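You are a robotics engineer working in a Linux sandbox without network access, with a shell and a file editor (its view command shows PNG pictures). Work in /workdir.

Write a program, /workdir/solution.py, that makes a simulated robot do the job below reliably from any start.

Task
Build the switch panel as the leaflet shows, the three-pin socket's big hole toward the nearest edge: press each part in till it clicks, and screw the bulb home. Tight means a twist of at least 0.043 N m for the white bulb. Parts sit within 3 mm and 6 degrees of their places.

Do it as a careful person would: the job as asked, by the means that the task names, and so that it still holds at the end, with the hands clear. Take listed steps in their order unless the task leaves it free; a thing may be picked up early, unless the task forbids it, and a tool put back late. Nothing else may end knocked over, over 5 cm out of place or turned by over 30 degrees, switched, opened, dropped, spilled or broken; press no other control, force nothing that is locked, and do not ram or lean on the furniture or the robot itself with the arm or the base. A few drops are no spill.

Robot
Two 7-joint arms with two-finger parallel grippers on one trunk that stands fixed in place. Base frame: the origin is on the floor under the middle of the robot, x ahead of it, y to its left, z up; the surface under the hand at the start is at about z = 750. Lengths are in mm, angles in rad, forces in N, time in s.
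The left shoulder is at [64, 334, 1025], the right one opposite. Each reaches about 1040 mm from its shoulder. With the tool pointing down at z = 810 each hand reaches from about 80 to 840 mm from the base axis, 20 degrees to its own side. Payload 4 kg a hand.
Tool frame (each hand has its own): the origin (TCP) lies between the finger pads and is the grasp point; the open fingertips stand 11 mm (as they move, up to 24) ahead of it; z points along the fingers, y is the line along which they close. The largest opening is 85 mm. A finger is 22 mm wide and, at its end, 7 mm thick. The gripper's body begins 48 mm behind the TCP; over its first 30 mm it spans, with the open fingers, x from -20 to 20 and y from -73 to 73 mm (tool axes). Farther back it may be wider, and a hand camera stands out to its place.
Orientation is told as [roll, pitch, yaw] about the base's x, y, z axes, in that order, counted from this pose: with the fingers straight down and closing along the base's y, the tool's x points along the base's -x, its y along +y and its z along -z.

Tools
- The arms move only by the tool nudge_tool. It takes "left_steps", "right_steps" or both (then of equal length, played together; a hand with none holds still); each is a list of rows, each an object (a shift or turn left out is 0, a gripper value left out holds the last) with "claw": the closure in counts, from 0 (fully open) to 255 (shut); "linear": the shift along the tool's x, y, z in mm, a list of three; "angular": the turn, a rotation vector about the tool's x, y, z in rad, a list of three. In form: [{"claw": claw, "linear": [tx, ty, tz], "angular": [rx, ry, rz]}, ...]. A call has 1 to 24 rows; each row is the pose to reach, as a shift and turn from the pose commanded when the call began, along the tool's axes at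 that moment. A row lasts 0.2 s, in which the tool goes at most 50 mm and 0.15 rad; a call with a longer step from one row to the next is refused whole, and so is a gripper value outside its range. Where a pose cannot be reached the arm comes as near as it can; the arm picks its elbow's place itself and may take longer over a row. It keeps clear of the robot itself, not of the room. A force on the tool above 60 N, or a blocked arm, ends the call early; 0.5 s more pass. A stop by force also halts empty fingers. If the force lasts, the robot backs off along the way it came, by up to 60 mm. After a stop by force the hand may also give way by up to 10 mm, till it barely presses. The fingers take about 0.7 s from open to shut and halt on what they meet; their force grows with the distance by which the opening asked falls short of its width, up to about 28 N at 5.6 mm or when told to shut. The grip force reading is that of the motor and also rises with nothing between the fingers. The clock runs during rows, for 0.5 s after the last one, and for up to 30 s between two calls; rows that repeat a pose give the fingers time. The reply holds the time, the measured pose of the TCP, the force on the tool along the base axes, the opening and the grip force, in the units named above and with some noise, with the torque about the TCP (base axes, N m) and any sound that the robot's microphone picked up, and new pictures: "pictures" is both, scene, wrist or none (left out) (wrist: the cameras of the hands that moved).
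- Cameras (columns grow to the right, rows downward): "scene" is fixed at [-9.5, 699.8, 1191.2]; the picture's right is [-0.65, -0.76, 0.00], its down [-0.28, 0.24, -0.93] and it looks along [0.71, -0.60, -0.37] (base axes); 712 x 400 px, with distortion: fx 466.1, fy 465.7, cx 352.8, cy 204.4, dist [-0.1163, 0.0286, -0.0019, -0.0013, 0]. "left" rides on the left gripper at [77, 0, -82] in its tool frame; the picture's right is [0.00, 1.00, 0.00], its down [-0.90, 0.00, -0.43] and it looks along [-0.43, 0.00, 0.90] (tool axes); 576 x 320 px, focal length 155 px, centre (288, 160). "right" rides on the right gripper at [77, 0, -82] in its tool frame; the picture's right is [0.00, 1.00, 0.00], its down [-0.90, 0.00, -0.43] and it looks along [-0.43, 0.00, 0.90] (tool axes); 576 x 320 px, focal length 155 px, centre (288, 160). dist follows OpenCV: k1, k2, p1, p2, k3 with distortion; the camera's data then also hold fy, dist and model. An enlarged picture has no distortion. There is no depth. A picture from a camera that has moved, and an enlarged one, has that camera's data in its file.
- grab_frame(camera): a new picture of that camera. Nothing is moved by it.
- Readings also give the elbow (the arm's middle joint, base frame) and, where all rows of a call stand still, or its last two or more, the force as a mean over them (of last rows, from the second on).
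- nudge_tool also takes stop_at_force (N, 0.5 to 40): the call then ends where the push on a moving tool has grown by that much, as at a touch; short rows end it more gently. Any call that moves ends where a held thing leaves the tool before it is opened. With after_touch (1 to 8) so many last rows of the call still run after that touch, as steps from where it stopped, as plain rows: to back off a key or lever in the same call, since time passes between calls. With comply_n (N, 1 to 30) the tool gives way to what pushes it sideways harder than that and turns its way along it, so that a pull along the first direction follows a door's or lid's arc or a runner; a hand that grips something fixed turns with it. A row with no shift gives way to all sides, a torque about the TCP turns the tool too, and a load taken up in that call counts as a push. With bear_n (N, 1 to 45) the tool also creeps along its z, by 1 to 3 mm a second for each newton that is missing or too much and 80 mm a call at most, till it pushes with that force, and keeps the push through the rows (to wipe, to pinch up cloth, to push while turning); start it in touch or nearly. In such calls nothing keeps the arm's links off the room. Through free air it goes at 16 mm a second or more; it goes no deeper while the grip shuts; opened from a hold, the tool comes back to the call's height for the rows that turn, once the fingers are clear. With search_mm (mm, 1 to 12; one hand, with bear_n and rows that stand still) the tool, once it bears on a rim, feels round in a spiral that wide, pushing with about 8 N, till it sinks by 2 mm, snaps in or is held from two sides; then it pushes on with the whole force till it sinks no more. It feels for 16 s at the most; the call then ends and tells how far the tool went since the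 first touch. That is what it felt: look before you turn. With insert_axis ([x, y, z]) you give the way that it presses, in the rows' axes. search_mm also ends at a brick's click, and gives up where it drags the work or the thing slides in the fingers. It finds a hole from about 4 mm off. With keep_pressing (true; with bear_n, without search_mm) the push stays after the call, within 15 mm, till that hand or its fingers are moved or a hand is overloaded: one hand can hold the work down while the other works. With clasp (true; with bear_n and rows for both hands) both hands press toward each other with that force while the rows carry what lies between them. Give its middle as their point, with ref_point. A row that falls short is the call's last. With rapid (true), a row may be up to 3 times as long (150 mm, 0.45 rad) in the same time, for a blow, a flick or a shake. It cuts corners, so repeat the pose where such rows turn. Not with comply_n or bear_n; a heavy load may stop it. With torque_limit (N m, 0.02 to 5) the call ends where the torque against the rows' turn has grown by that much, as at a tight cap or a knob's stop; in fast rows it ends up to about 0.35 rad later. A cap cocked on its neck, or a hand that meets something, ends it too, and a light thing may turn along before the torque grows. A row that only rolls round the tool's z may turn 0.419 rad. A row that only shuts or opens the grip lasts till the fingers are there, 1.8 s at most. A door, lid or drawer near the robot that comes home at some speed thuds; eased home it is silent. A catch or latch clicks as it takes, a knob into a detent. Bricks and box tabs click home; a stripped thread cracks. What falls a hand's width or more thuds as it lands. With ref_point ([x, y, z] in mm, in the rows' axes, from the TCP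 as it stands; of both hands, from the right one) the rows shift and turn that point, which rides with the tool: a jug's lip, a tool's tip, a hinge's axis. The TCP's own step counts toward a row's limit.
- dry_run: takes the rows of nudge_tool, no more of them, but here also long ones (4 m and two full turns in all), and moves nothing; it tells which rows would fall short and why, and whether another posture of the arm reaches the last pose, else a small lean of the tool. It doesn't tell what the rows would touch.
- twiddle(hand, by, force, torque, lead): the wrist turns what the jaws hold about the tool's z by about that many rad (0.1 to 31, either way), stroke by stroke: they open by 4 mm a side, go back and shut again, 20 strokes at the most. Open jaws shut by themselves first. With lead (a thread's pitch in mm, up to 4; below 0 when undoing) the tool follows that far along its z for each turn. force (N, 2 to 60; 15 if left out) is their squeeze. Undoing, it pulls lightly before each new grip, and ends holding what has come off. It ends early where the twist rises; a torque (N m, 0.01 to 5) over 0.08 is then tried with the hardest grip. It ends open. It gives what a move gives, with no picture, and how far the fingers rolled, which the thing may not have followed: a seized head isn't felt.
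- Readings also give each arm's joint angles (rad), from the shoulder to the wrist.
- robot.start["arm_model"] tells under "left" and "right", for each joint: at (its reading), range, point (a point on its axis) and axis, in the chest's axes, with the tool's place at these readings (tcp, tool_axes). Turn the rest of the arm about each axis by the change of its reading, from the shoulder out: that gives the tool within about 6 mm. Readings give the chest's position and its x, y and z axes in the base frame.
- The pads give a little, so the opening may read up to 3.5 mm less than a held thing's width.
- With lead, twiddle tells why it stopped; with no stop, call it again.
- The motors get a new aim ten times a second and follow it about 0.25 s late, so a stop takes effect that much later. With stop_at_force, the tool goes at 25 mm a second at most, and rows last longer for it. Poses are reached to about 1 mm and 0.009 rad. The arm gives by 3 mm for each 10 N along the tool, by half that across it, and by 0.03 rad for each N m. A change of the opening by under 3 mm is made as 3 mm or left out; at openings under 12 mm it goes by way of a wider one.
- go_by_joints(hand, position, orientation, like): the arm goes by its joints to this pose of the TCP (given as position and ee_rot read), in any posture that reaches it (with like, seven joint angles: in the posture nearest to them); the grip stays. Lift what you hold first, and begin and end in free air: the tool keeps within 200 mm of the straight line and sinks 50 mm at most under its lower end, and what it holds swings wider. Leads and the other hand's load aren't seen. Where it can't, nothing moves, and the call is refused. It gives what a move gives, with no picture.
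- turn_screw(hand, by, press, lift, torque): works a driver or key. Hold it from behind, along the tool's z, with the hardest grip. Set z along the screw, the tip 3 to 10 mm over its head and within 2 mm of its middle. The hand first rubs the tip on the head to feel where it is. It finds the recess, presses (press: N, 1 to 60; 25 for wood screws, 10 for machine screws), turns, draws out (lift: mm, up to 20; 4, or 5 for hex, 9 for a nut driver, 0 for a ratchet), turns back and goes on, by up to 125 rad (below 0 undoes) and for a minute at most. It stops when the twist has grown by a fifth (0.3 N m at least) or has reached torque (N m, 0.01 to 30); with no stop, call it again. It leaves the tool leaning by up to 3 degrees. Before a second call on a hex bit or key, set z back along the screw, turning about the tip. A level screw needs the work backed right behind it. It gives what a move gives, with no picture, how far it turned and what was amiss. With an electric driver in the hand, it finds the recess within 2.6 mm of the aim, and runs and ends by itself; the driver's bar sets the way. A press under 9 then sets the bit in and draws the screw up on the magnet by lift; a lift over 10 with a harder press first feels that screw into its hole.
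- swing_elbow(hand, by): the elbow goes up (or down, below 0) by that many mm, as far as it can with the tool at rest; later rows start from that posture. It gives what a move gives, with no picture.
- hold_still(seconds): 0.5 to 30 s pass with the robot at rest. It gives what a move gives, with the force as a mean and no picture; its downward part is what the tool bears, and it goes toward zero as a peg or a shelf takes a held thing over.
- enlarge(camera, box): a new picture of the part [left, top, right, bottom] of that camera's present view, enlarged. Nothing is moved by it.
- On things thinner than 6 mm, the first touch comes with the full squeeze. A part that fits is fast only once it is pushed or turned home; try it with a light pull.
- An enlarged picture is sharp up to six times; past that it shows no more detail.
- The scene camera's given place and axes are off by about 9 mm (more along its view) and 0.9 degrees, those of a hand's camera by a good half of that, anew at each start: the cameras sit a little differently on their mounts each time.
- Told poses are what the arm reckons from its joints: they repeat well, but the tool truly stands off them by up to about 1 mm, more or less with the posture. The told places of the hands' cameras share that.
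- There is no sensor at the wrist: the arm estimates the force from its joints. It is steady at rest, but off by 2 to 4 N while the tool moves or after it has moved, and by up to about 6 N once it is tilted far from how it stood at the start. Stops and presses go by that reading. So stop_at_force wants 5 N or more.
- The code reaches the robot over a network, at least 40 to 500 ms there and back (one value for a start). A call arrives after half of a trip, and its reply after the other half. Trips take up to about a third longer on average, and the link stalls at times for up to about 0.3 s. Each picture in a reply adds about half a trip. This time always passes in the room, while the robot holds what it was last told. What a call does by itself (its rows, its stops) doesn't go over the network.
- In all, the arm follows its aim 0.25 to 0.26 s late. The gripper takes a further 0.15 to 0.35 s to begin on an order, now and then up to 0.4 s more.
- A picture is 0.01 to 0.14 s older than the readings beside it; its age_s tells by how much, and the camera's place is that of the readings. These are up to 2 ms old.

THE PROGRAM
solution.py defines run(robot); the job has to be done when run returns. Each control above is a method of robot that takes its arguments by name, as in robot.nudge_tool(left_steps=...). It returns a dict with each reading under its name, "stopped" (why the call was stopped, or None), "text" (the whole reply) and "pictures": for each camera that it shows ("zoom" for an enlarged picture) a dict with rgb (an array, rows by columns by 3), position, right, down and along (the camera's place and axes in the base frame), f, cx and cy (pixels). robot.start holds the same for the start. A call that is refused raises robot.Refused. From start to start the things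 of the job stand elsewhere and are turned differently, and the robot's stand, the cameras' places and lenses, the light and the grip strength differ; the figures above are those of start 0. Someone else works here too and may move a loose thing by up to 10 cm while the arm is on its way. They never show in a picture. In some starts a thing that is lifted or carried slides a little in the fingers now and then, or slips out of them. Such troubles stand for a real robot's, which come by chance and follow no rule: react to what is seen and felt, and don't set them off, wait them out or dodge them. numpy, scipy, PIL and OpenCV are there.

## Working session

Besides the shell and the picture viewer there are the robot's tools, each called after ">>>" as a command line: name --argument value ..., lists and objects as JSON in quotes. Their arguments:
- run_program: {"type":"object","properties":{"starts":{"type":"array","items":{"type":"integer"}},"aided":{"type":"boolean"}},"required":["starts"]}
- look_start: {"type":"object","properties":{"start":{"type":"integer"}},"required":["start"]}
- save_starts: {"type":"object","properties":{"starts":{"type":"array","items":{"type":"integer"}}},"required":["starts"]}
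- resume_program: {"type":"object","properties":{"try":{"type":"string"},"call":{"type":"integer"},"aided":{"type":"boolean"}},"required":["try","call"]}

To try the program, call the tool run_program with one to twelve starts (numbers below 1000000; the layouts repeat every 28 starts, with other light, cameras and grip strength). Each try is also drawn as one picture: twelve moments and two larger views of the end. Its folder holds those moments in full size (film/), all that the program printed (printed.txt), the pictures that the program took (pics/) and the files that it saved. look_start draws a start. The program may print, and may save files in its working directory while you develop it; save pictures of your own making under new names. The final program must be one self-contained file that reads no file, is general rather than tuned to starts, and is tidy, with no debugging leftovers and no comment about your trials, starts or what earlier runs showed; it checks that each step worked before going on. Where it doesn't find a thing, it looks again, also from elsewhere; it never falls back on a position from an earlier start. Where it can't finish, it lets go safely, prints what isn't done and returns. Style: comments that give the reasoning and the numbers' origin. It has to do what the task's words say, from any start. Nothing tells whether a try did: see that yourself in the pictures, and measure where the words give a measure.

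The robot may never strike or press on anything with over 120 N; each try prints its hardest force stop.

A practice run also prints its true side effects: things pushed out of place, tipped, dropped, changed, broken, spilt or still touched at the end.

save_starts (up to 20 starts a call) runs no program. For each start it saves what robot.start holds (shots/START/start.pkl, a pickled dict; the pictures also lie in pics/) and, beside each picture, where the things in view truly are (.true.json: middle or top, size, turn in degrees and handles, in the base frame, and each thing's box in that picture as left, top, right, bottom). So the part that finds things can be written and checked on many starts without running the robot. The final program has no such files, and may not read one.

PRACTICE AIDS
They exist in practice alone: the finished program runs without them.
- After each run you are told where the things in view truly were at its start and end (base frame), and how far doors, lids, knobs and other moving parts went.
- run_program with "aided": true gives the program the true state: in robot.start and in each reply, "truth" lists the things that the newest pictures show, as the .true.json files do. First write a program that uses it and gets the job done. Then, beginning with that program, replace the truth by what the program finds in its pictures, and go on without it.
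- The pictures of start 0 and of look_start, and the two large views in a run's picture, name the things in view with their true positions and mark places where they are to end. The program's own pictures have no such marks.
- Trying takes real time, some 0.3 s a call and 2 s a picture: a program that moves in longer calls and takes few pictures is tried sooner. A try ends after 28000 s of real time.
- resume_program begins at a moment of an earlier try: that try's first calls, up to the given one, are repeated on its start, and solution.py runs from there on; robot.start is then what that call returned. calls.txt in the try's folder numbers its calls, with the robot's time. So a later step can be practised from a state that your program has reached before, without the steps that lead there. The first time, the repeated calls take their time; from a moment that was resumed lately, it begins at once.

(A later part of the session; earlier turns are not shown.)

```bash
cd /workdir && ls && wc -l src/* dev/* && cat src/10_geom.py src/20_models.py
```

```text
dev
pics
runs
shots
solution.py
src
start0
view
      170 src/10_geom.py
      185 src/20_models.py
       33 src/25_colours.py
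      228 src/30_vision.py
      192 src/35_find.py
       70 src/40_kin.py
      101 src/45_room.py
      153 src/50_arm.py
      143 src/60_plan.py
      349 src/70_job.py
        2 dev/alld.sh
       48 dev/base.py
       24 dev/d1.py
       16 dev/d2.py
       15 dev/d3.py
      114 dev/dbg.py
       39 dev/e1.py
       48 dev/e2.py
       43 dev/e3.py
       48 dev/e4.py
       39 dev/e5.py
       33 dev/e6.py
        2 dev/e7.py
       33 dev/e8.py
        3 dev/ed.py
       30 dev/fh.py
       10 dev/found0.pkl
       13 dev/found1.pkl
       12 dev/found10.pkl
        5 dev/found11.pkl
       11 dev/found12.pkl
        8 dev/found13.pkl
       14 dev/found14.pkl
        8 dev/found15.pkl
        5 dev/found16.pkl
        5 dev/found17.pkl
        9 dev/found18.pkl
       10 dev/found19.pkl
       12 dev/found2.pkl
       12 dev/found20.pkl
        8 dev/found21.pkl
        9 dev/found22.pkl
       10 dev/found23.pkl
        3 dev/found24.pkl
        8 dev/found25.pkl
       12 dev/found26.pkl
       10 dev/found27.pkl
        6 dev/found3.pkl
       12 dev/found4.pkl
       13 dev/found5.pkl
        6 dev/found6.pkl
        6 dev/found7.pkl
        9 dev/found8.pkl
       10 dev/found9.pkl
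       15 dev/g1.py
       14 dev/g19.pkl
        5 dev/h1.py
       15 dev/k.py
       95 dev/kin_old.py
        2 dev/lg.sh
       26 dev/lib.py
     9722 dev/log19.pkl
    14272 dev/log19b.pkl
       10 dev/m1.py
       18 dev/m2.py
       20 dev/m3.py
       12 dev/m4.py
       69 dev/meas.py
        1 dev/mk.sh
       15 dev/mont.py
        2 dev/mount19.pkl
       43 dev/p1.py
        8 dev/pal0.py
       44 dev/pm.py
       14 dev/r1.py
       23 dev/rect.py
        4 dev/res.sh
        0 dev/room0.pkl
        0 dev/room1.pkl
        1 dev/room10.pkl
        2 dev/room11.pkl
        0 dev/room12.pkl
        0 dev/room13.pkl
        2 dev/room14.pkl
        1 dev/room15.pkl
        1 dev/room16.pkl
        1 dev/room17.pkl
        2 dev/room18.pkl
        0 dev/room19.pkl
        1 dev/room2.pkl
        1 dev/room20.pkl
        2 dev/room21.pkl
        1 dev/room22.pkl
        0 dev/room23.pkl
        2 dev/room24.pkl
        0 dev/room25.pkl
        1 dev/room26.pkl
        1 dev/room27.pkl
        0 dev/room3.pkl
        1 dev/room4.pkl
        0 dev/room5.pkl
        2 dev/room6.pkl
        1 dev/room7.pkl
        2 dev/room8.pkl
        0 dev/room9.pkl
        6 dev/show.py
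        1 dev/sm.sh
       18 dev/st.py
       10 dev/summ.py
      476 dev/summ.txt
       18 dev/summ2.py
       36 dev/train.py
      103 dev/xb.py
    27559 total
import re
from collections import namedtuple
from contextlib import suppress
from functools import lru_cache
from itertools import chain, product

import cv2
import numpy as np
from scipy import ndimage
from scipy.spatial import ConvexHull
from scipy.spatial.transform import Rotation

# ----------------------------------------------------------------------------------------------
# Poses: 4 x 4 matrices, in mm
# ----------------------------------------------------------------------------------------------

X, Y, Z = np.eye(3)


def pose(place=(0, 0, 0), axes=None):
    T = np.eye(4)
    T[:3, 3] = place
    if axes is not None:
        T[:3, :3] = axes
    return T


def turn(vector):
    """The pose that turns by a rotation vector."""
    return pose(axes=cv2.Rodrigues(np.array(vector, float))[0])


def twist(six):
    """The pose made of a shift (first three) and a rotation vector (last three)."""
    return pose(six[:3]) @ turn(six[3:])


def untwist(T):
    return np.r_[T[:3, 3], Rotation.from_matrix(T[:3, :3]).as_rotvec()]


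def inverse(T):
    out = np.zeros_like(T)
    out[..., :3, :3] = np.swapaxes(T[..., :3, :3], -1, -2)
    out[..., :3, 3] = -np.einsum("...ij,...j->...i", out[..., :3, :3], T[..., :3, 3])
    out[..., 3, 3] = 1
    return out


def apply(T, points):
    return np.asarray(points, float) @ T[:3, :3].T + T[:3, 3]


def shifted(T, by):
    """T moved by a vector of the base frame."""
    out = T.copy()
    out[..., :3, 3] += by
    return out


def unit(v):
    return v / np.maximum(np.linalg.norm(v, axis=-1, keepdims=True), 1e-9)


def angle_between(a, b):
    return np.arccos(np.clip(np.sum(unit(a) * unit(b), axis=-1), -1, 1))


def gap(A, B):
    """Distance (mm) and angle (rad) between two poses."""
    six = untwist(inverse(A) @ B)
    return np.linalg.norm(six[:3]), np.linalg.norm(six[3:])


# ----------------------------------------------------------------------------------------------
# Shapes: every thing is a few convex solids, each of one colour
# ----------------------------------------------------------------------------------------------

class Solid:
    """The convex hull of some points. A mark is a film on a face: a hole or a screw head. Of a
    sunk mark (a cut-out) only the near rim is sharp, as one sees the lit wall under the far one.
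    A mark at the bottom of a countersink shows through so many mm of what is round it."""

    def __init__(self, points, colour, mark=False, sunk=False, through=0.0):
        hull = ConvexHull(points)
        self.colour, self.mark, self.sunk, self.through = colour, mark, sunk, through
        self.points = hull.points[hull.vertices]
        self.low, self.high = self.points.min(0), self.points.max(0)
        self.centre = (self.low + self.high) / 2
        self.radius = np.linalg.norm(self.points - self.centre, axis=1).max()
        self.planes, face = np.unique(hull.equations.round(5) + 0.0, axis=0, return_inverse=True)
        edges = np.array([(*np.delete(hull.simplices[i], k), face[i], face[j])
                          for i, others in enumerate(hull.neighbors)
                          for k, j in enumerate(others) if i < j and face[i] != face[j]])
        self.ends, self.sides = hull.points[edges[:, :2]], edges[:, 2:]

    def depth(self, origin, rays):
        """How far each unit ray goes from origin till it meets the solid (inf if it misses)."""
        out = np.full(len(rays), np.inf)
        to_centre = self.centre - origin
        near = np.flatnonzero(to_centre @ to_centre - (rays @ to_centre) ** 2 <= self.radius ** 2)
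        if len(near):
            slope = rays[near] @ self.planes[:, :3].T
            slope[slope == 0] = 1e-12
            t = -(self.planes[:, :3] @ origin + self.planes[:, 3]) / slope
            enter = np.where(slope < 0, t, -np.inf).max(1)
            hit = (enter < np.where(slope > 0, t, np.inf).min(1)) & (enter > 0)
            out[near[hit]] = enter[hit] - self.through
        return out

    def outline(self, eye):
        """The edges that bound the solid as seen from eye."""
        facing = self.planes[:, :3] @ eye + self.planes[:, 3] > 0
        ends = self.ends[facing[self.sides[:, 0]] != facing[self.sides[:, 1]]]
        if self.sunk:
            middle = ends.mean(1)
            ends = ends[np.sum((middle - self.centre)[:, :2] * (eye - middle)[:, :2], axis=1) > 0]
        return ends


def oblong(width, length, radius=0.0, at=(0, 0)):
    """The outline of a rectangle with round corners; a circle if the radius is half of both."""
    steps = 1 if radius <= 0 else 4 if radius < 4 else 7 if radius < 12 else 11
    a = np.linspace(0, np.pi / 2, steps)
    corner = np.c_[width / 2 - radius * (1 - np.cos(a)), length / 2 - radius * (1 - np.sin(a))]
    return np.concatenate([corner * s for s in ((1, 1), (-1, 1), (-1, -1), (1, -1))]) + at


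def ring(outline, z):
    return np.c_[outline, np.full(len(outline), z)]


def slab(colour, width, length, z0, z1, radius=0.0, bevel=(0, 0), at=(0, 0), **kind):
    """An upright prism with round corners whose lower and upper rims are bevelled."""
    levels = ((z0, bevel[0]), (z0 + bevel[0], 0), (z1 - bevel[1], 0), (z1, bevel[1]))
    return Solid(np.concatenate([ring(oblong(width - 2 * b, length - 2 * b, max(radius - b, 0), at), z)
                                 for z, b in levels]), colour, **kind)


def rod(colour, diameter, z0, z1, bevel=(0, 0), at=(0, 0), **kind):
    return slab(colour, diameter, diameter, z0, z1, diameter / 2, bevel, at, **kind)


def lathe(colour, profile, at=(0, 0)):
    """A solid of revolution from (z, diameter) pairs."""
    return Solid(np.concatenate([ring(oblong(d, d, d / 2, at), z) for z, d in profile]), colour)


def spot(colour, diameter, z, at=(0, 0), through=0.0):
    return rod(colour, diameter, z, z + 0.05, at=at, mark=True, through=through)


def cut_out(width, length, z, at):
    return slab("dark", width, length, z, z + 0.05, at=at, mark=True, sunk=True)


def cast(scene, eye, rays):
    """For rays from eye into a scene of (solids, pose) pairs: the depth of the first hit, the number
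    of the pair that is hit there (-1 if none) and the number of its colour."""
    depth = np.full(len(rays), np.inf)
    body, colour = np.full(len(rays), -1), np.full(len(rays), -1)
    for number, (solids, T) in enumerate(scene):
        origin, local = apply(inverse(T), eye), rays @ T[:3, :3]
        for solid in solids:
            d = solid.depth(origin, local)
            nearer = d < depth
            if nearer.any():
                depth[nearer], body[nearer], colour[nearer] = d[nearer], number, COLOURS.index(solid.colour)
    return depth, body, colour


# ----------------------------------------------------------------------------------------------
# The kit and the gripper. All sizes were measured in the hand cameras' pictures.
# ----------------------------------------------------------------------------------------------

PAD = 11.0          # half a finger's width
TABLE = 750.0       # the level of the top, as the task tells it
PANEL_HEIGHT = 42.0


def tip(opening):
    """How far the fingertips stand ahead of the TCP: they swing on links 57.5 mm long."""
    return np.sqrt(57.5 ** 2 - (opening / 2 - 5.7) ** 2) - 33


def claw(opening):
    """The closure in counts that gives this opening."""
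    return int(np.interp(opening, [0, 85], [255, 0]))


def gripper_boxes(opening):
    """Boxes (low corner, high corner) round the hand's front and round its back, in the tool's frame."""
    half, t = opening / 2, tip(opening)
    finger = [((-PAD, half, t - 38), (PAD, half + 7.5, t)), ((-PAD, half, t - 45), (PAD, half + 14, t - 8))]
    links = [((-15, half, t - 62), (15, half + 34, t - 44)), ((-20, 15, -100), (20, 75, -52))]
    finger, links = ([box for low, high in boxes for box in (
        (low, high), ((low[0], -high[1], low[2]), (high[0], -low[1], high[2])))] for boxes in (finger, links))
    palm, wrist = ((-20, -40, -100), (20, 40, -48)), ((-38, -38, -340), (38, 38, -97))
    fittings = [((62, -15, -122), (92, 15, -85)), ((-58, -15, -128), (-36, 15, -83)), ((35, -46, -176), (79, 46, -137))]
    return np.array(finger + links + [palm], float), np.array([wrist] + fittings, float)


def box_points(low, high, spacing):
    """Points on a box's faces."""
    grid = np.stack(np.meshgrid(*(np.linspace(a, b, 1 + int(np.ceil((b - a) / spacing))) for a, b in zip(low, high))), -1)
    return grid[np.any((grid == low) | (grid == high), axis=-1)]


@lru_cache(None)
def gripper_points(opening):
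    """Points on the front of the hand, close together, and on its back, farther apart."""
    return [np.concatenate([box_points(*box, spacing) for box in boxes]).astype(np.float32)
            for boxes, spacing in zip(gripper_boxes(opening), (13, 27))]


@lru_cache(None)
def gripper_solids(opening):
    """The parts of the hand that its own camera sees: fingers, links and palm."""
    return [Solid(box_points(low - 0.5, high + 0.5, 200), "dark") for low, high in gripper_boxes(opening)[0]]


def grips(centre, closing, width, depths, leans, floor=-np.inf, cost=0.0):
    """Ways to hold a part at centre with the fingers closing along one direction: the tool leans about
    that line (degrees from the part's -z, or from its -x), with the camera on either side, and the tips
    reach some depths past the centre. No finger may go under the part's level floor."""
    closing = np.array(closing, float)
    for lean, depth, side in product(np.radians(leans), depths, (1, -1)):
        along = apply(turn(closing * lean), -X if closing[2] else -Z)
        axes = np.array([np.cross(side * closing, along), side * closing, along]).T
        if centre[2] + depth * along[2] - PAD * abs(axes[2, 0]) >= floor:
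            yield Grip(pose(centre + along * (depth - tip(width)), axes), np.array(centre, float), width,
                       cost + 0.08 * (max(depths) - depth))


def round_grips(z, width, depths, leans, floor=-np.inf, cost=0.0, turns=range(0, 180, 15)):
    for a in np.radians(turns):
        yield from grips((0, 0, z), (-np.sin(a), np.cos(a), 0), width, depths, leans, floor, cost)


def resting(solids, up):
    """The pose of a part on a top at level 0, with this direction of it upward."""
    axis = np.cross(up, Z) if up[0] or up[1] else Y
    T = turn(unit(axis) * angle_between(np.array(up, float), Z))
    points = apply(T, np.concatenate([solid.points for solid in solids]))
    return shifted(T, -np.r_[(points.min(0) + points.max(0))[:2] / 2, points[:, 2].min()])


Grip = namedtuple("Grip", "pose centre width cost askew", defaults=[False])


class Kind:
    """A kind of part. Its origin is the middle of the face that it is seated on, with z out of the panel
    and y along its length. It looks the same after 1 / turns of a turn, and goes depth mm into its place.
    It can be set down with one of the directions steady upward, and may also have fallen on one of other.
    presses are (level, direction, opening) for the fingertips that push it home, the best first: side by
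    side across the way in which it tips most easily."""

    def __init__(self, name, solids, turns, depth, steady, other, holds, presses):
        self.name, self.solids, self.turns, self.depth = name, solids, turns, depth
        self.colour = solids[0].colour
        self.points = np.concatenate([solid.points for solid in solids])
        self.middle = (self.points.min(0) + self.points.max(0)) / 2
        self.steady = [resting(solids, up) for up in steady]
        self.rests = self.steady + [resting(solids, up) for up in other]
        self.grips = list(chain(*holds))
        # A leaning finger presses with its corner, so that is what goes over the part's middle.
        self.presses = [g._replace(pose=shifted(g.pose, np.sign(round(g.pose[2, 0], 3)) * PAD * g.pose[:3, 0]))
                        for rank, (level, direction, opening) in enumerate(presses)
                        for g in grips((0, 0, level), direction, opening, [0], range(-50, 51, 10), cost=0.6 * rank)]


ANY, FROM_ABOVE, ACROSS = range(0, 360, 10), range(-40, 41, 10), (*range(-40, 41, 10), *range(140, 221, 10))


def module(name, colour, width, body, fittings, turns=2, top=8.0):
    """A plate 57 mm long with two screws, on a dark body that snaps into the panel. On its side it rests
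    on the plate's edge and the body's."""
    solids = [slab(colour, width, 57, 0, 8, 2.7, (0.8, 0.8)), slab("dark", *body, -16, 0, 1, (2, 0)),
              *(spot("dark", 4.5, 8.2, (0, y)) for y in (-23.5, 23.5)), *fittings]
    side, end = (1, 0, (width - body[0]) / 28), (0, 1, (57 - body[1]) / 28)
    holds = [grips((0, 0, 4), Y, 57, (3.2, 6), ANY), grips((0, 0, 4), X, width, (1, 3.2, 6), ANY, cost=0.1)]
    presses = [(8, Y, 36), (top, X, 0) if width < 45 else (8, X, 24)]
    if width < 45:
        holds.append(grips((0, 0, top / 2 - 8), Z, top + 16, [3], ACROSS, cost=0.6))
    ends = [end] if turns == 2 else [end, (0, -1, end[2]), (-1, 0, side[2])]
    return Kind(name, solids, turns, 16, [Z, side], [-Z, *ends], holds, presses)


def pin(diameter, at):
    return lathe("brass", [(-13, 0.3 * diameter), (-13 + 0.15 * diameter, 0.72 * diameter),
                           (-13 + diameter / 2, diameter), (0, diameter)], at)


def black_body():
    def rim(z, inset):
        half = np.array([(8, 20), (18, -2), (18, -13), (13, -18)]) - inset * np.array([(.7, 1), (1, .2), (1, -.4), (.4, -1)])
        return ring(np.r_[half, half * (-1, 1)], z)
    return Solid(np.r_[rim(0, 1.2), rim(1.2, 0), rim(18.5, 0), rim(21, 2.5)], "dark")


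SMALL_PINS, BIG_PIN = ((-9.5, -8), (9.5, -8)), (0, 11)
SWITCH = module("white switch", "white", 24, (18.5, 35.4), [slab("white", 14, 25, 8, 13.8)], top=13.5)
LAMP = module("red indicator", "red", 24, (18.5, 35.4), [slab("red", 16, 27, 8, 13, 2, (0, 1))], top=13)
TWO_PIN = module("two-pin socket", "beige", 24, (18.5, 35.4), [spot("dark", 5.7, 8, (0, y)) for y in (-9.5, 9.5)])
THREE_PIN = module("three-pin socket", "beige", 40, (33.8, 39.8),
                   [spot("dark", 7.6, 8, BIG_PIN), *(spot("dark", 5.6, 8, at) for at in SMALL_PINS)], turns=1)
REGULATOR = module("fan regulator", "grey", 48, (39.7, 39.7), [rod("steel", 5.6, 8, 19, (0, 1))])
FUSE = Kind("fuse", [slab("white", 24, 60, 0, 9, 3, (1.6, 1.6)), slab("white", 16.5, 38, 9, 23, 4.4, (1.7, 1.7)),
                     *(slab("brass", 15, 4.3, -11, 0, 0, (1.4, 0), (0, y)) for y in (-20, 20))],
            2, 11, [Z, X], [-Z, (1, 0, -0.27)],
            [grips((0, 0, 4.5), Y, 60, (3.5, 6), ANY), grips((0, 0, 17), X, 16.5, (2, 5), FROM_ABOVE, 10, 0.2),
             grips((0, 0, 11.5), Z, 23, [3], ACROSS, cost=0.8)], [(23, X, 0), (23, Y, 0)])
HOLDER = Kind("batten holder", [rod("brown", 53.5, 0, 8.8, (0.4, 0.4)), slab("dark", 29, 29, -12, 0, 1, (1.5, 0)),
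                                rod("brown", 37.8, 8.8, 32, (0, 1)), spot("dark", 26.7, 30.2, through=4.5)],
              4, 12, [Z], [-Z, (1, 0, -0.35), (1, 0, 1)],
              [round_grips(21, 37.8, (3, 8), FROM_ABOVE, 10), round_grips(4.4, 53.5, [5], range(50, 311, 20), cost=0.5)],
              [(32, X, 25), (32, Y, 25)])
KNOB = Kind("blue knob", [rod("blue", 28, 0, 17, (0.3, 2.3)), spot("dark", 6.5, -0.05)], 24, 9, [Z, X], [-Z],
            [round_grips(8, 28, [3], FROM_ABOVE), round_grips(8, 28, [3], range(50, 311, 20), turns=[0, 90])],
            [(17, X, 0), (17, Y, 0)])
GREEN_PLUG = Kind("green plug", [slab("green", 18, 36, 0, 22, 9, (2.6, 2.6)), pin(4.9, (0, -9.5)), pin(4.9, (0, 9.5))],
                  2, 13, [X], [Z, -Z],
                  [grips((0, 0, 11), Y, 36, (2, 5), ANY), grips((0, 0, 11), X, 18, [5], ANY),
                   round_grips(11, 35, [2], ACROSS + tuple(range(50, 140, 10)) + tuple(range(230, 320, 10)),
                               cost=0.6, turns=[-18, 18])], [(22, X, 0), (22, Y, 0)])
BLACK_PLUG = Kind("black plug", [black_body(), spot("white", 5, 21.2), pin(7, BIG_PIN), *(pin(4.9, at) for at in SMALL_PINS)],
                  1, 13, [Z, Y], [-Z, X, -X, (0.91, -0.41, 0), (-0.91, -0.41, 0)],
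                  [grips((0, 1, 11), Y, 38, (1.5, 5), ANY), grips((0, -5, 11), X, 36, (1.5, 5), ANY, cost=0.1)],
                  [(21, X, 0), (21, Y, 0)])
BALL, BULB_MIDDLE = 45.0, 51.0   # the bulb's width, and from the tip of its cap to the middle of its ball
PITCH, THREAD = 3.6, 7.2         # from where it rests on the holder's thread, it goes down by two turns
BULB = Kind("bulb", [lathe("white", [(20.7, 25.7)] + [(BULB_MIDDLE + 22.5 * np.sin(a), 45 * np.cos(a))
                                                      for a in np.radians(np.arange(-30, 90, 10))]),
                     lathe("steel", [(0, 14), (3, 25.6), (20.7, 25.6)])],
            24, 11.3, [(1, 0, 0.21)], [], [round_grips(BULB_MIDDLE, 45, [9], ANY), grips((0, 0, 12), Y, 25.6, [5], range(50, 140, 10), cost=1.0),
             *(grips((0, 0, BULB_MIDDLE), (0, np.cos(a), np.sin(a)), 45, [9], ANY, cost=0.6) for a in (-.7, -.35, .35, .7))], [])

# The leaflet's steps in their order: each part with its place in the panel's frame, whose origin is the
# middle of the top. The big hole of the three-pin socket is its +y, toward the near long edge.
UPPER_ROW, LOWER_ROW = 42, -46
STEPS = [[(FUSE, (x, UPPER_ROW, 13)) for x in (-146, -104, -62)],
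         [(THREE_PIN, (-10, UPPER_ROW, 0))],
         [(HOLDER, (126, UPPER_ROW, 0)), (REGULATOR, (52, UPPER_ROW, 0))],
         [(SWITCH, (x, LOWER_ROW, 0)) for x in range(-145, 56, 40)],
         [(TWO_PIN, (140, LOWER_ROW, 0)), (LAMP, (95, LOWER_ROW, 0))],
         [(KNOB, (52, UPPER_ROW, 9))],
         [(GREEN_PLUG, (140, LOWER_ROW, 8)), (BLACK_PLUG, (-10, UPPER_ROW, 8))],
         [(BULB, (126, UPPER_ROW, 20.7))]]
KIT = [kind for step in STEPS for kind, _ in step]
CUT_OUTS = {SWITCH: (19.4, 36.2), LAMP: (19.4, 36.2), TWO_PIN: (19.4, 36.2), THREE_PIN: (34.6, 40.6),
            REGULATOR: (40.5, 40.5), HOLDER: (30, 30)}
PANEL = [slab("olive", 340, 180, -7, 0, 1), slab("brown", 340, 180, -PANEL_HEIGHT, -7, 1),
         *(cut_out(*CUT_OUTS[kind], 0, at[:2]) for kind, at in chain(*STEPS) if kind in CUT_OUTS),
         *(slab("white", 27.8, 65.8, 0, 13, 3, (0, 1), at[:2]) for _, at in STEPS[0]),
         *(slab("dark", 16.1, 5.2, 13, 13.05, at=(at[0], at[1] + y), mark=True) for _, at in STEPS[0] for y in (-20, 20))]
```

```bash
cd /workdir && cat src/25_colours.py src/30_vision.py
```

```text
# ----------------------------------------------------------------------------------------------
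# Colours
# ----------------------------------------------------------------------------------------------

COLOURS = ["wood", "olive", "white", "beige", "grey", "steel", "dark", "brown", "red", "green", "blue", "brass"]
WOOD, OLIVE = (136, 106, 72), (148, 135, 81)
# The mean and the spread of each colour's tones, lit and in shade, measured in pictures that were
# balanced to give the table the colour WOOD. The spreads are widened for other cameras and light.
PALETTE = [("wood", (0.245, -0.345, 4.68), (0.025, 0.04, 0.2)), ("wood", (0.23, -0.31, 4.25), (0.03, 0.05, 0.3)),
           ("olive", (0.09, -0.46, 4.9), (0.025, 0.055, 0.2)),
           ("white", (0.07, -0.115, 5.32), (0.025, 0.035, 0.16)), ("white", (0.105, -0.155, 4.9), (0.03, 0.045, 0.22)),
           ("beige", (0.105, -0.24, 5.33), (0.02, 0.035, 0.14)), ("beige", (0.14, -0.28, 4.95), (0.025, 0.04, 0.2)),
           ("grey", (0.06, -0.065, 4.88), (0.025, 0.03, 0.18)), ("steel", (0.11, -0.17, 4.7), (0.05, 0.07, 0.35)),
           ("dark", (0.1, -0.11, 4.0), (0.035, 0.04, 0.2)), ("dark", (0.16, -0.17, 3.4), (0.08, 0.08, 0.35)),
           ("brown", (0.45, -0.42, 3.8), (0.07, 0.08, 0.3)), ("brown", (0.38, -0.27, 4.1), (0.06, 0.06, 0.25)),
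           ("red", (1.1, -0.12, 3.95), (0.2, 0.12, 0.3)), ("green", (-0.6, -0.57, 4.7), (0.16, 0.1, 0.3)),
           ("blue", (-0.3, 0.46, 4.45), (0.12, 0.12, 0.3)), ("brass", (0.32, -0.85, 4.6), (0.08, 0.2, 0.35))]


def likenesses():
    """How far a pixel taken for one colour (columns) counts as another (rows): shade and the light that
    the table throws back make the pale ones alike, and the dark ones."""
    table = np.eye(len(COLOURS), dtype=np.float32)
    for names, share in ((("white", "beige", "grey", "steel"), 0.7), (("dark", "brown"), 0.7)):
        for a, b in product(names, repeat=2):
            table[COLOURS.index(a), COLOURS.index(b)] = 1 if a == b else share
    # Black plastic glints grey.
    table[COLOURS.index("dark"), [COLOURS.index("grey"), COLOURS.index("steel")]] = 0.45
    return table


ALIKE = likenesses()
# ----------------------------------------------------------------------------------------------
# Pictures: colours, and fitting a shape's outline to them
# ----------------------------------------------------------------------------------------------

def tones(rgb):
    """Log red/green, log blue/green and log green: shade and exposure change only the last.
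    The 8 keeps the grain of black pixels from looking like colour."""
    v = np.log(np.asarray(rgb, np.float32) + 8)
    return np.stack([v[..., 0] - v[..., 1], v[..., 2] - v[..., 1], v[..., 1]], -1)


def colour_odds(rgb):
    """For balanced colours, the probability of each of COLOURS (last axis)."""
    t = tones(rgb)
    flat = t.reshape(-1, 3)
    out = np.zeros((len(flat), len(COLOURS)), np.float32)
    for name, mean, spread in PALETTE:
        d = (flat - np.float32(mean)) / np.float32(spread)
        # Student's t rather than a Gaussian, for glints and for mixed pixels along edges.
        out[:, COLOURS.index(name)] += (1 + np.einsum("ij,ij->i", d, d) / 7) ** -5 / np.prod(spread)
    out += 1e-9
    return (out / out.sum(1, keepdims=True)).reshape(*t.shape[:-1], -1)


def exposure(rgb):
    """The factor that gives the wood and the olive in a picture their usual brightness: the cameras set
    their exposure anew for each picture."""
    off = tones(rgb[::5, ::5].reshape(-1, 1, 3)) - tones([WOOD, OLIVE])
    alike = np.hypot(off[..., 0] / 0.07, off[..., 1] / 0.13) < 1
    return np.exp(-np.median(off[..., 2][alike])) if alike.sum() > 200 else 1.0


def camera_pose(picture):
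    axes = np.array([picture[k] for k in ("right", "down", "along")], float).T
    return pose(picture["position"], Rotation.from_matrix(axes).as_matrix())


def at_pixels(image, uv):
    at = np.clip(uv, 0, np.array(image.shape[1::-1]) - 1).astype(int)
    return image[at[..., 1], at[..., 0]]


class View:
    """A picture of a hand's camera. told is the camera's pose by the arm's reckoning, mount the correction
    of it, and lens its told pose in the tool's frame. gains take out the camera's colour cast; if they are
    not known yet, the middle of the table gives them. Pixel (0, 0) has its middle at 0.5, 0.5."""

    def __init__(self, picture, gains, lens, mount, opening):
        self.told = camera_pose(picture)
        self.tool = self.told @ inverse(lens)
        self.f, self.centre = picture["f"], np.array([picture["cx"], picture["cy"]])
        self.size = np.array(picture["rgb"].shape[1::-1])
        self.fingers = [(gripper_solids(round(opening)), self.tool)]
        self._odds = None
        self.remount(mount)
        if gains is None:
            table = ground_grid((600, 0), 90, 5.0, TABLE)[:, 45:-45]
            wood = at_pixels(picture["rgb"], self.project(table[self.shows(table)])) + 1.0
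            gains = WOOD / np.median(wood / wood[:, 1:2], axis=0) / WOOD[1]
        self.gains = gains
        self.rgb = picture["rgb"] * np.float32(gains * exposure(picture["rgb"] * gains))

    def remount(self, mount):
        self.camera = self.told @ mount
        self.eye, self._hidden = self.camera[:3, 3], None

    def project(self, points):
        c = (points - self.eye) @ self.camera[:3, :3]
        return self.centre + self.f * c[..., :2] / np.maximum(c[..., 2:], 1e-3)

    def rays(self, uv):
        return unit(np.concatenate([(uv - self.centre) / self.f, np.ones_like(uv[..., :1])], -1)) @ self.camera[:3, :3].T

    def on_level(self, uv, z):
        rays = self.rays(np.asarray(uv, float))
        return self.eye + rays * (z - self.eye[2]) / np.minimum(rays[..., 2:], -1e-3)

    def inside(self, uv, margin=1.0):
        return np.all((uv > margin) & (uv < self.size - margin), axis=-1)

    def pixel(self, point):
        """The size in mm of a pixel at this point."""
        return max((point - self.eye) @ self.camera[:3, 2], 1.0) / self.f

    def odds(self):
        if self._odds is None:
            self._odds = colour_odds(cv2.GaussianBlur(self.rgb, (0, 0), 0.7)).astype(np.float16)
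        return self._odds

    def expected(self, things):
        """The numbers of the colours that some things would show in this picture, and -1 elsewhere."""
        canvas = np.full(self.size[::-1], -1, np.int16)
        for solids, T in things:
            paint(canvas, solids, T, self.eye, lambda points: self.project(points) - 0.5,
                  lambda solid: COLOURS.index(solid.colour))
        return canvas

    def hidden(self):
        """Where the hand is in the way."""
        if self._hidden is None:
            self._hidden = self.expected(self.fingers) >= 0
        return self._hidden

    def shows(self, points):
        uv = self.project(points)
        return self.inside(uv) & ~at_pixels(self.hidden(), uv)

    def odds_at(self, points):
        """The colours' odds at some points, and whether the picture shows these."""
        return at_pixels(self.odds(), self.project(points)).astype(np.float32), self.shows(points)

    def colours(self, uv):
        """Colours at a two-dimensional array of pixel positions."""
        at = (uv - 0.5).astype(np.float32)
        return cv2.remap(self.rgb, at[..., 0], at[..., 1], cv2.INTER_LINEAR, borderMode=cv2.BORDER_REPLICATE)


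def outline_samples(view, solids, T, others, count=260):
    """Points along the visible outlines of a thing at pose T where two colours meet: the points, the
    outward normals in the picture, the colours inside and outside (-1: unknown), the solids' numbers."""
    eye = apply(inverse(T), view.eye)
    lines = [solid.outline(eye) for solid in solids]
    owner = np.repeat(np.arange(len(solids)), [len(line) for line in lines])
    ends = apply(T, np.concatenate(lines))
    ahead = (ends - view.eye) @ view.camera[:3, 2]
    ends, owner = ends[ahead.min(1) > 15], owner[ahead.min(1) > 15]
    flat = view.project(ends)
    length = np.linalg.norm(flat[:, 1] - flat[:, 0], axis=1)
    # Lines that run far out of the picture would use up all the samples.
    shown = np.mean([view.inside(flat[:, 0] * s + flat[:, 1] * (1 - s)) for s in (0.1, 0.3, 0.5, 0.7, 0.9)], axis=0)
    length = np.where(shown > 0, np.minimum(length, 3000), 0)
    total = np.cumsum(length)
    if not len(total) or total[-1] < 10:
        return None
    spacing = max(2.0, length @ shown / count)
    along = np.arange(spacing / 2, total[-1], spacing)
    line = np.searchsorted(total, along)
    share = ((total[line] - along) / length[line])[:, None]
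    points, owner = ends[line, 0] * share + ends[line, 1] * (1 - share), owner[line]
    uv = view.project(points)
    normal = unit(flat[line, 1] - flat[line, 0])[:, ::-1] * (1, -1)
    middles = view.project(apply(T, [solid.centre for solid in solids]))
    normal *= np.sign(np.sum(normal * (uv - middles[owner]), axis=1))[:, None]
    keep = view.inside(uv, 3)
    points, owner, uv, normal = points[keep], owner[keep], uv[keep], normal[keep]
    # What lies just inside and just outside each point tells whether it is hidden or has no contrast.
    scene = [(solids, T)] + list(others) + view.fingers
    depth, body, colour = (a.reshape(3, -1) for a in cast(
        scene, view.eye, view.rays(np.concatenate([uv - 0.7 * normal, uv + 0.7 * normal, uv + 2.5 * normal]))))
    own = np.array([COLOURS.index(solid.colour) for solid in solids])[owner]
    distance = np.linalg.norm(points - view.eye, axis=1)
    keep = (body[0] == 0) & (colour[0] == own) & (colour[1] != own) & (colour[2] != own)
    keep &= np.all((body[1:] <= 0) | (depth[1:] > distance - 1), axis=0)
    keep &= depth[0] > distance - 12
    if keep.sum() < 4:
        return None
    return points[keep], normal[keep], own[keep], colour[1][keep], owner[keep]


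def find_edges(view, uv, normal, inner, outer, reach):
    """Along each normal, within reach pixels, the step from the inner colour to the outer one:
    its offset and how sure it is (0 to 1)."""
    step = max(1.0, reach / 8)
    n, side = int(np.ceil(reach / step)), 3
    offsets = np.arange(-n - side, n + side + 1) * step
    line = uv[:, None] + normal[:, None] * offsets[:, None]
    across = (normal[:, ::-1] * (1, -1))[:, None]
    rgb = sum(view.colours(line + k * across) for k in (-1, 0, 1)) / 3
    odds = colour_odds(rgb)
    rows = np.arange(len(uv))
    like_inner = np.einsum("ijk,ik->ij", odds, ALIKE[inner])
    middle = np.arange(side, side + 2 * n + 1)
    before = np.maximum(like_inner[:, middle - 2], like_inner[:, middle - 3])
    after = np.minimum(like_inner[:, middle + 2], like_inner[:, middle + 3])
    slope = np.linalg.norm(rgb[:, 2:] - rgb[:, :-2], axis=2)
    slope = np.pad(slope, ((0, 0), (1, 1)))
    strength = slope[:, middle] / (slope[:, middle] + 25)
    sure = strength * (0.05 + 0.95 * before) * (0.1 + 0.9 * (1 - after))
    peak = (slope[:, middle] >= slope[:, middle - 1]) & (slope[:, middle] >= slope[:, middle + 1])
    best = np.argmax(sure * peak * (1 - 0.4 * (offsets[middle] / (n * step)) ** 2), axis=1)
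    a, b, c = (slope[rows, middle[best] + k] for k in (-1, 0, 1))
    fraction = np.clip(0.5 * (c - a) / np.maximum(2 * b - a - c, 1e-6), -0.5, 0.5)
    return offsets[middle[best]] + step * fraction, (sure * peak)[rows, best]


def edge_equations(view, solids, T, others, reach, count=260):
    """The linear equations that the picture sets for a twist of the thing in base axes about its
    origin: rows (px per mm and per rad), offsets (px) and weights."""
    samples = outline_samples(view, solids, T, others, count)
    if samples is None:
        return np.zeros((0, 6)), np.zeros(0), np.zeros(0)
    points, normal, inner, outer, _ = samples
    uv = view.project(points)
    offset, sure = find_edges(view, uv, normal, inner, outer, reach)
    depth = (points - view.eye) @ view.camera[:3, 2]
    push = np.c_[normal * view.f, -np.sum(normal * (uv - view.centre), axis=1)] / depth[:, None] @ view.camera[:3, :3].T
    return np.c_[push, np.cross(points - T[:3, 3], push)], offset, sure


def robust_solve(rows, offset, sure, stiffness, pull, scale):
    """Least squares with a prior (stiffness, pulling to pull) that gives stray edges ever less weight."""
    step = np.zeros(rows.shape[1])
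    for width in (4 * scale, 2 * scale, scale, scale):
        w = sure / (1 + ((offset - rows @ step) / width) ** 2) / max(width, 1.0) ** 2
        step = np.linalg.solve((rows.T * w) @ rows + stiffness, (rows.T * w) @ offset + stiffness @ pull)
    return step


def fit(views, solids, T, others=(), sigma=(20,) * 3 + (0.5,) * 3, axes=np.eye(3), reach=3.0, count=260):
    """Move a thing from pose T till its outlines lie on the pictures' edges. sigma tells how far T may
    be off (mm and rad, along axes), and reach (mm) how far to look at first. Gives the pose and the
    share of the outline that was found."""
    start = T
    frame = np.kron(np.eye(2), axes)
    # Neighbouring samples share their errors, so the prior counts as if there were a tenth as many.
    stiffness = 10 * frame @ np.diag(np.array(sigma, float) ** -2) @ frame.T
    first = max(reach / np.mean([view.pixel(T[:3, 3]) for view in views]), 3.0)
    plan = list(np.geomspace(first, 3.0, 2 + int(1.5 * np.log2(first / 3))))
    for pixels in plan + [3.0]:
        rows, offset, sure = (np.concatenate(a) for a in zip(*(
            edge_equations(view, solids, T, others, pixels, count) for view in views)))
        if len(rows) < 12:
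            return T, 0.0
        back = np.r_[start[:3, 3] - T[:3, 3], Rotation.from_matrix(start[:3, :3] @ T[:3, :3].T).as_rotvec()]
        step = robust_solve(rows, offset, sure, stiffness, back, max(0.6, pixels / 6))
        T = pose(T[:3, 3] + step[:3], turn(step[3:])[:3, :3] @ T[:3, :3])
    return T, float(np.mean((np.abs(offset - rows @ step) < 1.5) & (sure > 0.12)))
```

```bash
cd /workdir && cat src/35_find.py
```

```text
# ----------------------------------------------------------------------------------------------
# Finding the panel and the parts
# ----------------------------------------------------------------------------------------------

def ground_grid(middle, half, cell, z):
    """Points (rows along y, columns along x) of a level square."""
    steps = np.arange(-half, half + 1) * cell
    x, y = np.meshgrid(middle[0] + steps, middle[1] + steps)
    return np.stack([x, y, np.full_like(x, z)], -1)


def paint(canvas, solids, T, eye, to_pixels, value):
    """Draw a thing's solids, which are stacked along its z, from far to near."""
    height = apply(inverse(T), eye)[2]
    for solid in sorted(solids, key=lambda s: -abs(s.centre[2] - height)):
        corners = np.clip(to_pixels(apply(T, solid.points)) * 8, -80000, 80000).astype(np.int32)
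        cv2.fillConvexPoly(canvas, cv2.convexHull(corners), value(solid), shift=3)


def find_panel(views, seated=()):
    """The panel is the largest olive patch that the pictures agree on at the level of its top."""
    level = TABLE + PANEL_HEIGHT
    grid = ground_grid((600, 0), 150, 4.0, level)
    odds, seen = zip(*(view.odds_at(grid) for view in views))
    olive = sum(o[..., COLOURS.index("olive")] * s for o, s in zip(odds, seen)) / np.maximum(sum(seen), 1)
    patches, count = ndimage.label(ndimage.binary_opening(olive > 0.5))
    for number in 1 + np.argsort(-np.bincount(patches.ravel())[1:])[:3]:
        middle, size, angle = cv2.minAreaRect(grid[patches == number][:, :2].astype(np.float32))
        if abs(max(size) - 340) > 50 or abs(min(size) - 180) > 50:
            continue
        angle = np.radians(angle + 90 * (size[1] > size[0]))
        marks = np.array([(middle[0] + x, middle[1] + y, level) for x, y in product((-100, 0, 100), repeat=2)])
        best = sorted(views, key=lambda view: view.pixel(marks[4]) - 0.5 * view.shows(marks).sum())[:4]
        fits = [fit([view], PANEL, T, [(kind.solids, T @ seat) for kind, seat in seated], (20, 20, 8, .02, .02, .1), reach=16)
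                for view in best for T in (pose(marks[4]) @ turn(Z * a) for a in (angle, angle + np.pi))]
        T, quality = max(fits, key=lambda f: f[1])
        if quality > 0.4:
            return pose((*T[:2, 3], level)) @ turn(Z * np.arctan2(T[1, 0], T[0, 0]))
    raise Trouble("the panel isn't to be seen")


def calibrate(views, T, others=()):
    """The hand cameras sit some 5 mm and 0.5 degrees off their told poses. From each camera's views of the
    panel, which lies flat on the table, find these errors (the mounts) together with the panel's pose."""
    start, mounts = T, [np.eye(4) for _ in views]
    stiffness = 10 * np.diag(np.array([50, 50, 0.01, 1e-4, 1e-4, 1] + ([4] * 3 + [0.01] * 3) * len(views)) ** -2.0)
    for reach in (18, 10, 5, 3, 3):
        equations = []
        for hand, view in ((hand, view) for hand, own in enumerate(views) for view in own):
            pixels = max(3.0, reach / view.pixel(T[:3, 3]))
            rows, offset, sure = edge_equations(view, PANEL, T, others, pixels, 400)
            moment = rows[:, 3:] + np.cross(T[:3, 3] - view.eye, rows[:, :3])
            full = np.c_[rows, np.zeros((len(rows), 6 * len(views)))]
            full[:, 6 * hand + 6:6 * hand + 12] = -np.c_[rows[:, :3] @ view.camera[:3, :3], moment @ view.camera[:3, :3]]
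            equations.append((full, offset, sure))
        pull = np.concatenate([start[:3, 3] - T[:3, 3], np.zeros(3), *(-untwist(mount) for mount in mounts)])
        step = robust_solve(*(np.concatenate(a) for a in zip(*equations)), stiffness, pull, max(0.8, reach / 5))
        T = pose(T[:3, 3] + step[:3], turn(step[3:6])[:3, :3] @ T[:3, :3])
        for hand, own in enumerate(views):
            mounts[hand] = mounts[hand] @ twist(step[6 * hand + 6:6 * hand + 12])
            for view in own:
                view.remount(mounts[hand])
    return T, mounts


def blobs(view, colour, expected, on_table):
    """The places of part-sized patches of about this colour that the known things don't account for."""
    alike = ALIKE[COLOURS.index(colour)] > 0.5
    explained = cv2.dilate(np.append(alike, False)[expected].astype(np.uint8), np.ones((9, 9)))
    mask = (view.odds()[..., alike].sum(-1) > 0.5) & (explained == 0) & ~view.hidden() & on_table
    mask = cv2.morphologyEx(mask.astype(np.uint8), cv2.MORPH_OPEN, np.ones((3, 3)))
    _, patches, stats, middles = cv2.connectedComponentsWithStats(mask)
    for number in range(1, len(stats)):
        place = view.on_level(middles[number] + 0.5, TABLE + 14)
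        area = stats[number, cv2.CC_STAT_AREA] * view.pixel(place) ** 2
        if 130 < area < 7000:
            yield place
        if 2200 < area < 7000:   # it may be two parts in touch
            uv = np.argwhere(patches == number)[:, ::-1] + 0.5
            along = (uv - uv.mean(0)) @ np.linalg.svd(uv - uv.mean(0), full_matrices=False)[2][0]
            yield from (view.on_level(uv[side * along > 0].mean(0), TABLE + 14) for side in (1, -1))


def match(view, kind, poses, slack, cell):
    """Slide a part from each pose along the table, by up to slack mm, to where its colours are like the
    picture's. The score is the share of it that is alike, less what spills over its outline."""
    half, free, rim = int(46 / cell), int(slack / cell), 2 * round(4.5 / cell) + 1
    size = 2 * half + 1
    middle = apply(poses[0], kind.middle)
    odds, seen = view.odds_at(ground_grid(middle, half + free, cell, middle[2]))
    colours = list(dict.fromkeys(COLOURS.index(solid.colour) for solid in kind.solids))
    alike = np.where(seen[..., None], odds @ ALIKE[colours].T, np.float32(0.3))
    windows = np.lib.stride_tricks.sliding_window_view(alike, (size, size), (0, 1)).reshape((2 * free + 1) ** 2, -1)

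    def to_pixels(points):
        flat = view.eye + (points - view.eye) * ((middle[2] - view.eye[2]) / (points[:, 2:] - view.eye[2]))
        return (flat - middle)[:, :2] / cell + half

    canvas = np.zeros((len(poses), size, size), np.uint8)
    for sheet, T in zip(canvas, poses):
        paint(sheet, kind.solids, T, view.eye, to_pixels, lambda s: 1 + colours.index(COLOURS.index(s.colour)))
    templates = (canvas[:, None] == 1 + np.arange(len(colours))[:, None, None]).astype(np.float32)
    templates[:, 0] -= (np.array([cv2.dilate(sheet, np.ones((rim, rim))) for sheet in canvas]) > 0) & (canvas == 0)
    scores = templates.reshape(len(poses), -1) @ windows.T / np.count_nonzero(canvas, axis=(1, 2))[:, None]
    down, across = np.divmod(scores.argmax(1), 2 * free + 1)
    return [(score, shifted(T, ((x - free) * cell, (y - free) * cell, 0)))
            for score, T, x, y in zip(scores.max(1), poses, across, down)]


def best_views(views, place):
    """The sharpest and steepest views of a place, each from another standpoint: three if they are good."""
    around = place + 32 * np.array([X, -X, Y, -Y, 0 * X])
    costs = [view.pixel(place) / max(unit(view.eye - place)[2], 0.1) ** 2 + 0.6 * np.sum(~view.shows(around)) for view in views]
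    chosen = []
    for cost, view in sorted(zip(costs, views), key=lambda pair: pair[0]):
        good = cost < min(costs) * (4 if len(chosen) < 2 else 2)
        if good and view.shows(around).sum() > 3 and all(np.linalg.norm(view.eye - other.eye) > 60 for other in chosen):
            chosen.append(view)
    return chosen[:3]


def likeness(views, kind, T):
    return np.mean([match(view, kind, [T], 2, 1.4)[0][0] for view in views])


def rate(views, kind, T, known, sigma):
    """Fit a part to some views from a guess: a (score, kind, pose) triple."""
    if not views:
        return 0.0, kind, T
    T, quality = fit(views, kind.solids, T, known, sigma, reach=5, count=120)
    usual = any(angle_between(T[2, :3], rest[2, :3]) < 0.4 for rest in kind.steady)
    return quality * max(likeness(views, kind, T), 0) * (1 if usual else 0.85), kind, T


def explain(views, kinds, place, known):
    """The ways in which one of some kinds of part may lie at a place: (score, kind, pose) triples."""
    views = best_views(views, place)
    if not views:
        return []
    guesses = []
    for kind in kinds:
        for rest in kind.rests:
            turns = 24 // kind.turns if abs(rest[2, 2]) > 0.999 else 24
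            poses = [pose((*place[:2], TABLE)) @ turn(Z * k * np.pi / 12) @ rest for k in range(turns)]
            found = sorted(match(views[0], kind, poses, 18, 2.2), key=lambda f: -f[0])
            # The runner-up is worth a fit only if it is turned quite another way.
            others = [f for f in found if gap(f[1], found[0][1])[1] > 0.6]
            guesses += [(score, kind, T) for score, T in found[:1] + others[:1]]
    guesses.sort(key=lambda g: -g[0])
    guesses = [(score, kind, T) for score, kind, T in guesses[:14] if score > max(0.3, 0.7 * guesses[0][0])]
    guesses = sorted(((score + match(views[-1], kind, [T], 6, 2.2)[0][0], score, kind, T) for score, kind, T in guesses),
                     key=lambda g: -g[0])
    out = []
    for _, score, kind, T in guesses[:6]:
        # It may lie on something. Then it is nearer along the first view's ray, as the other views tell.
        rise = 0
        if len(views) > 1 and likeness(views, kind, T) < 0.8 * score:
            ray = views[0].eye - apply(T, kind.middle)
            rise = max(range(0, 70, 7), key=lambda h: likeness(views, kind, shifted(T, ray * h / ray[2])) + 0.06 * (h == 0))
            T = shifted(T, ray * rise / ray[2])
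        out.append(rate(views, kind, T, known, (6, 6, 6, .15, .15, .3) if rise else (6, 6, 1, .02, .02, .3)))
    return out


def find_parts(views, wanted, known, allowed, earlier=()):
    """The best (kind, pose, score) triples, at most one for each entry of wanted, among the things that
    are not known and lie on allowed cells of the ground. Where parts lay earlier is tried first."""
    families = {}
    for kind in dict.fromkeys(wanted):
        families.setdefault(tuple(ALIKE[COLOURS.index(kind.colour)] > 0.5), []).append(kind)
    guesses = [rate(best_views(views, apply(part.pose, part.kind.middle)), part.kind, part.pose, known,
                    (3, 3, 1, .02, .02, .1)) for part in earlier]
    masks = [(view.expected(known), at_pixels(allowed, cells(view.on_level(np.indices(view.size).T + 0.5, TABLE))))
             for view in views]
    for kinds in families.values():
        places = [(view.pixel(place) / unit(view.eye - place)[2] ** 2, place) for view, mask in zip(views, masks)
                  for place in blobs(view, kinds[0].colour, *mask)]
        tried = [(apply(T, kind.middle), 30) for score, kind, T in guesses if score > 0.55]
        for _, place in sorted(places, key=lambda pair: pair[0]):
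            if all(np.linalg.norm(place - other) > radius for other, radius in tried):
                found = explain(views, kinds, place, known)
                tried += [(place, 20)] + [(apply(T, kind.middle), 30) for score, kind, T in found if score > 0.5]
                guesses += found
    found, wanted = [], list(wanted)
    for score, kind, T in sorted(guesses, key=lambda g: -g[0]):
        middle = apply(T, kind.middle)
        if score > 0.25 and kind in wanted and all(np.linalg.norm(middle - apply(U, k.middle)) > 26 for k, U, _ in found):
            wanted.remove(kind)
            found.append((kind, T, score))
    return found
```

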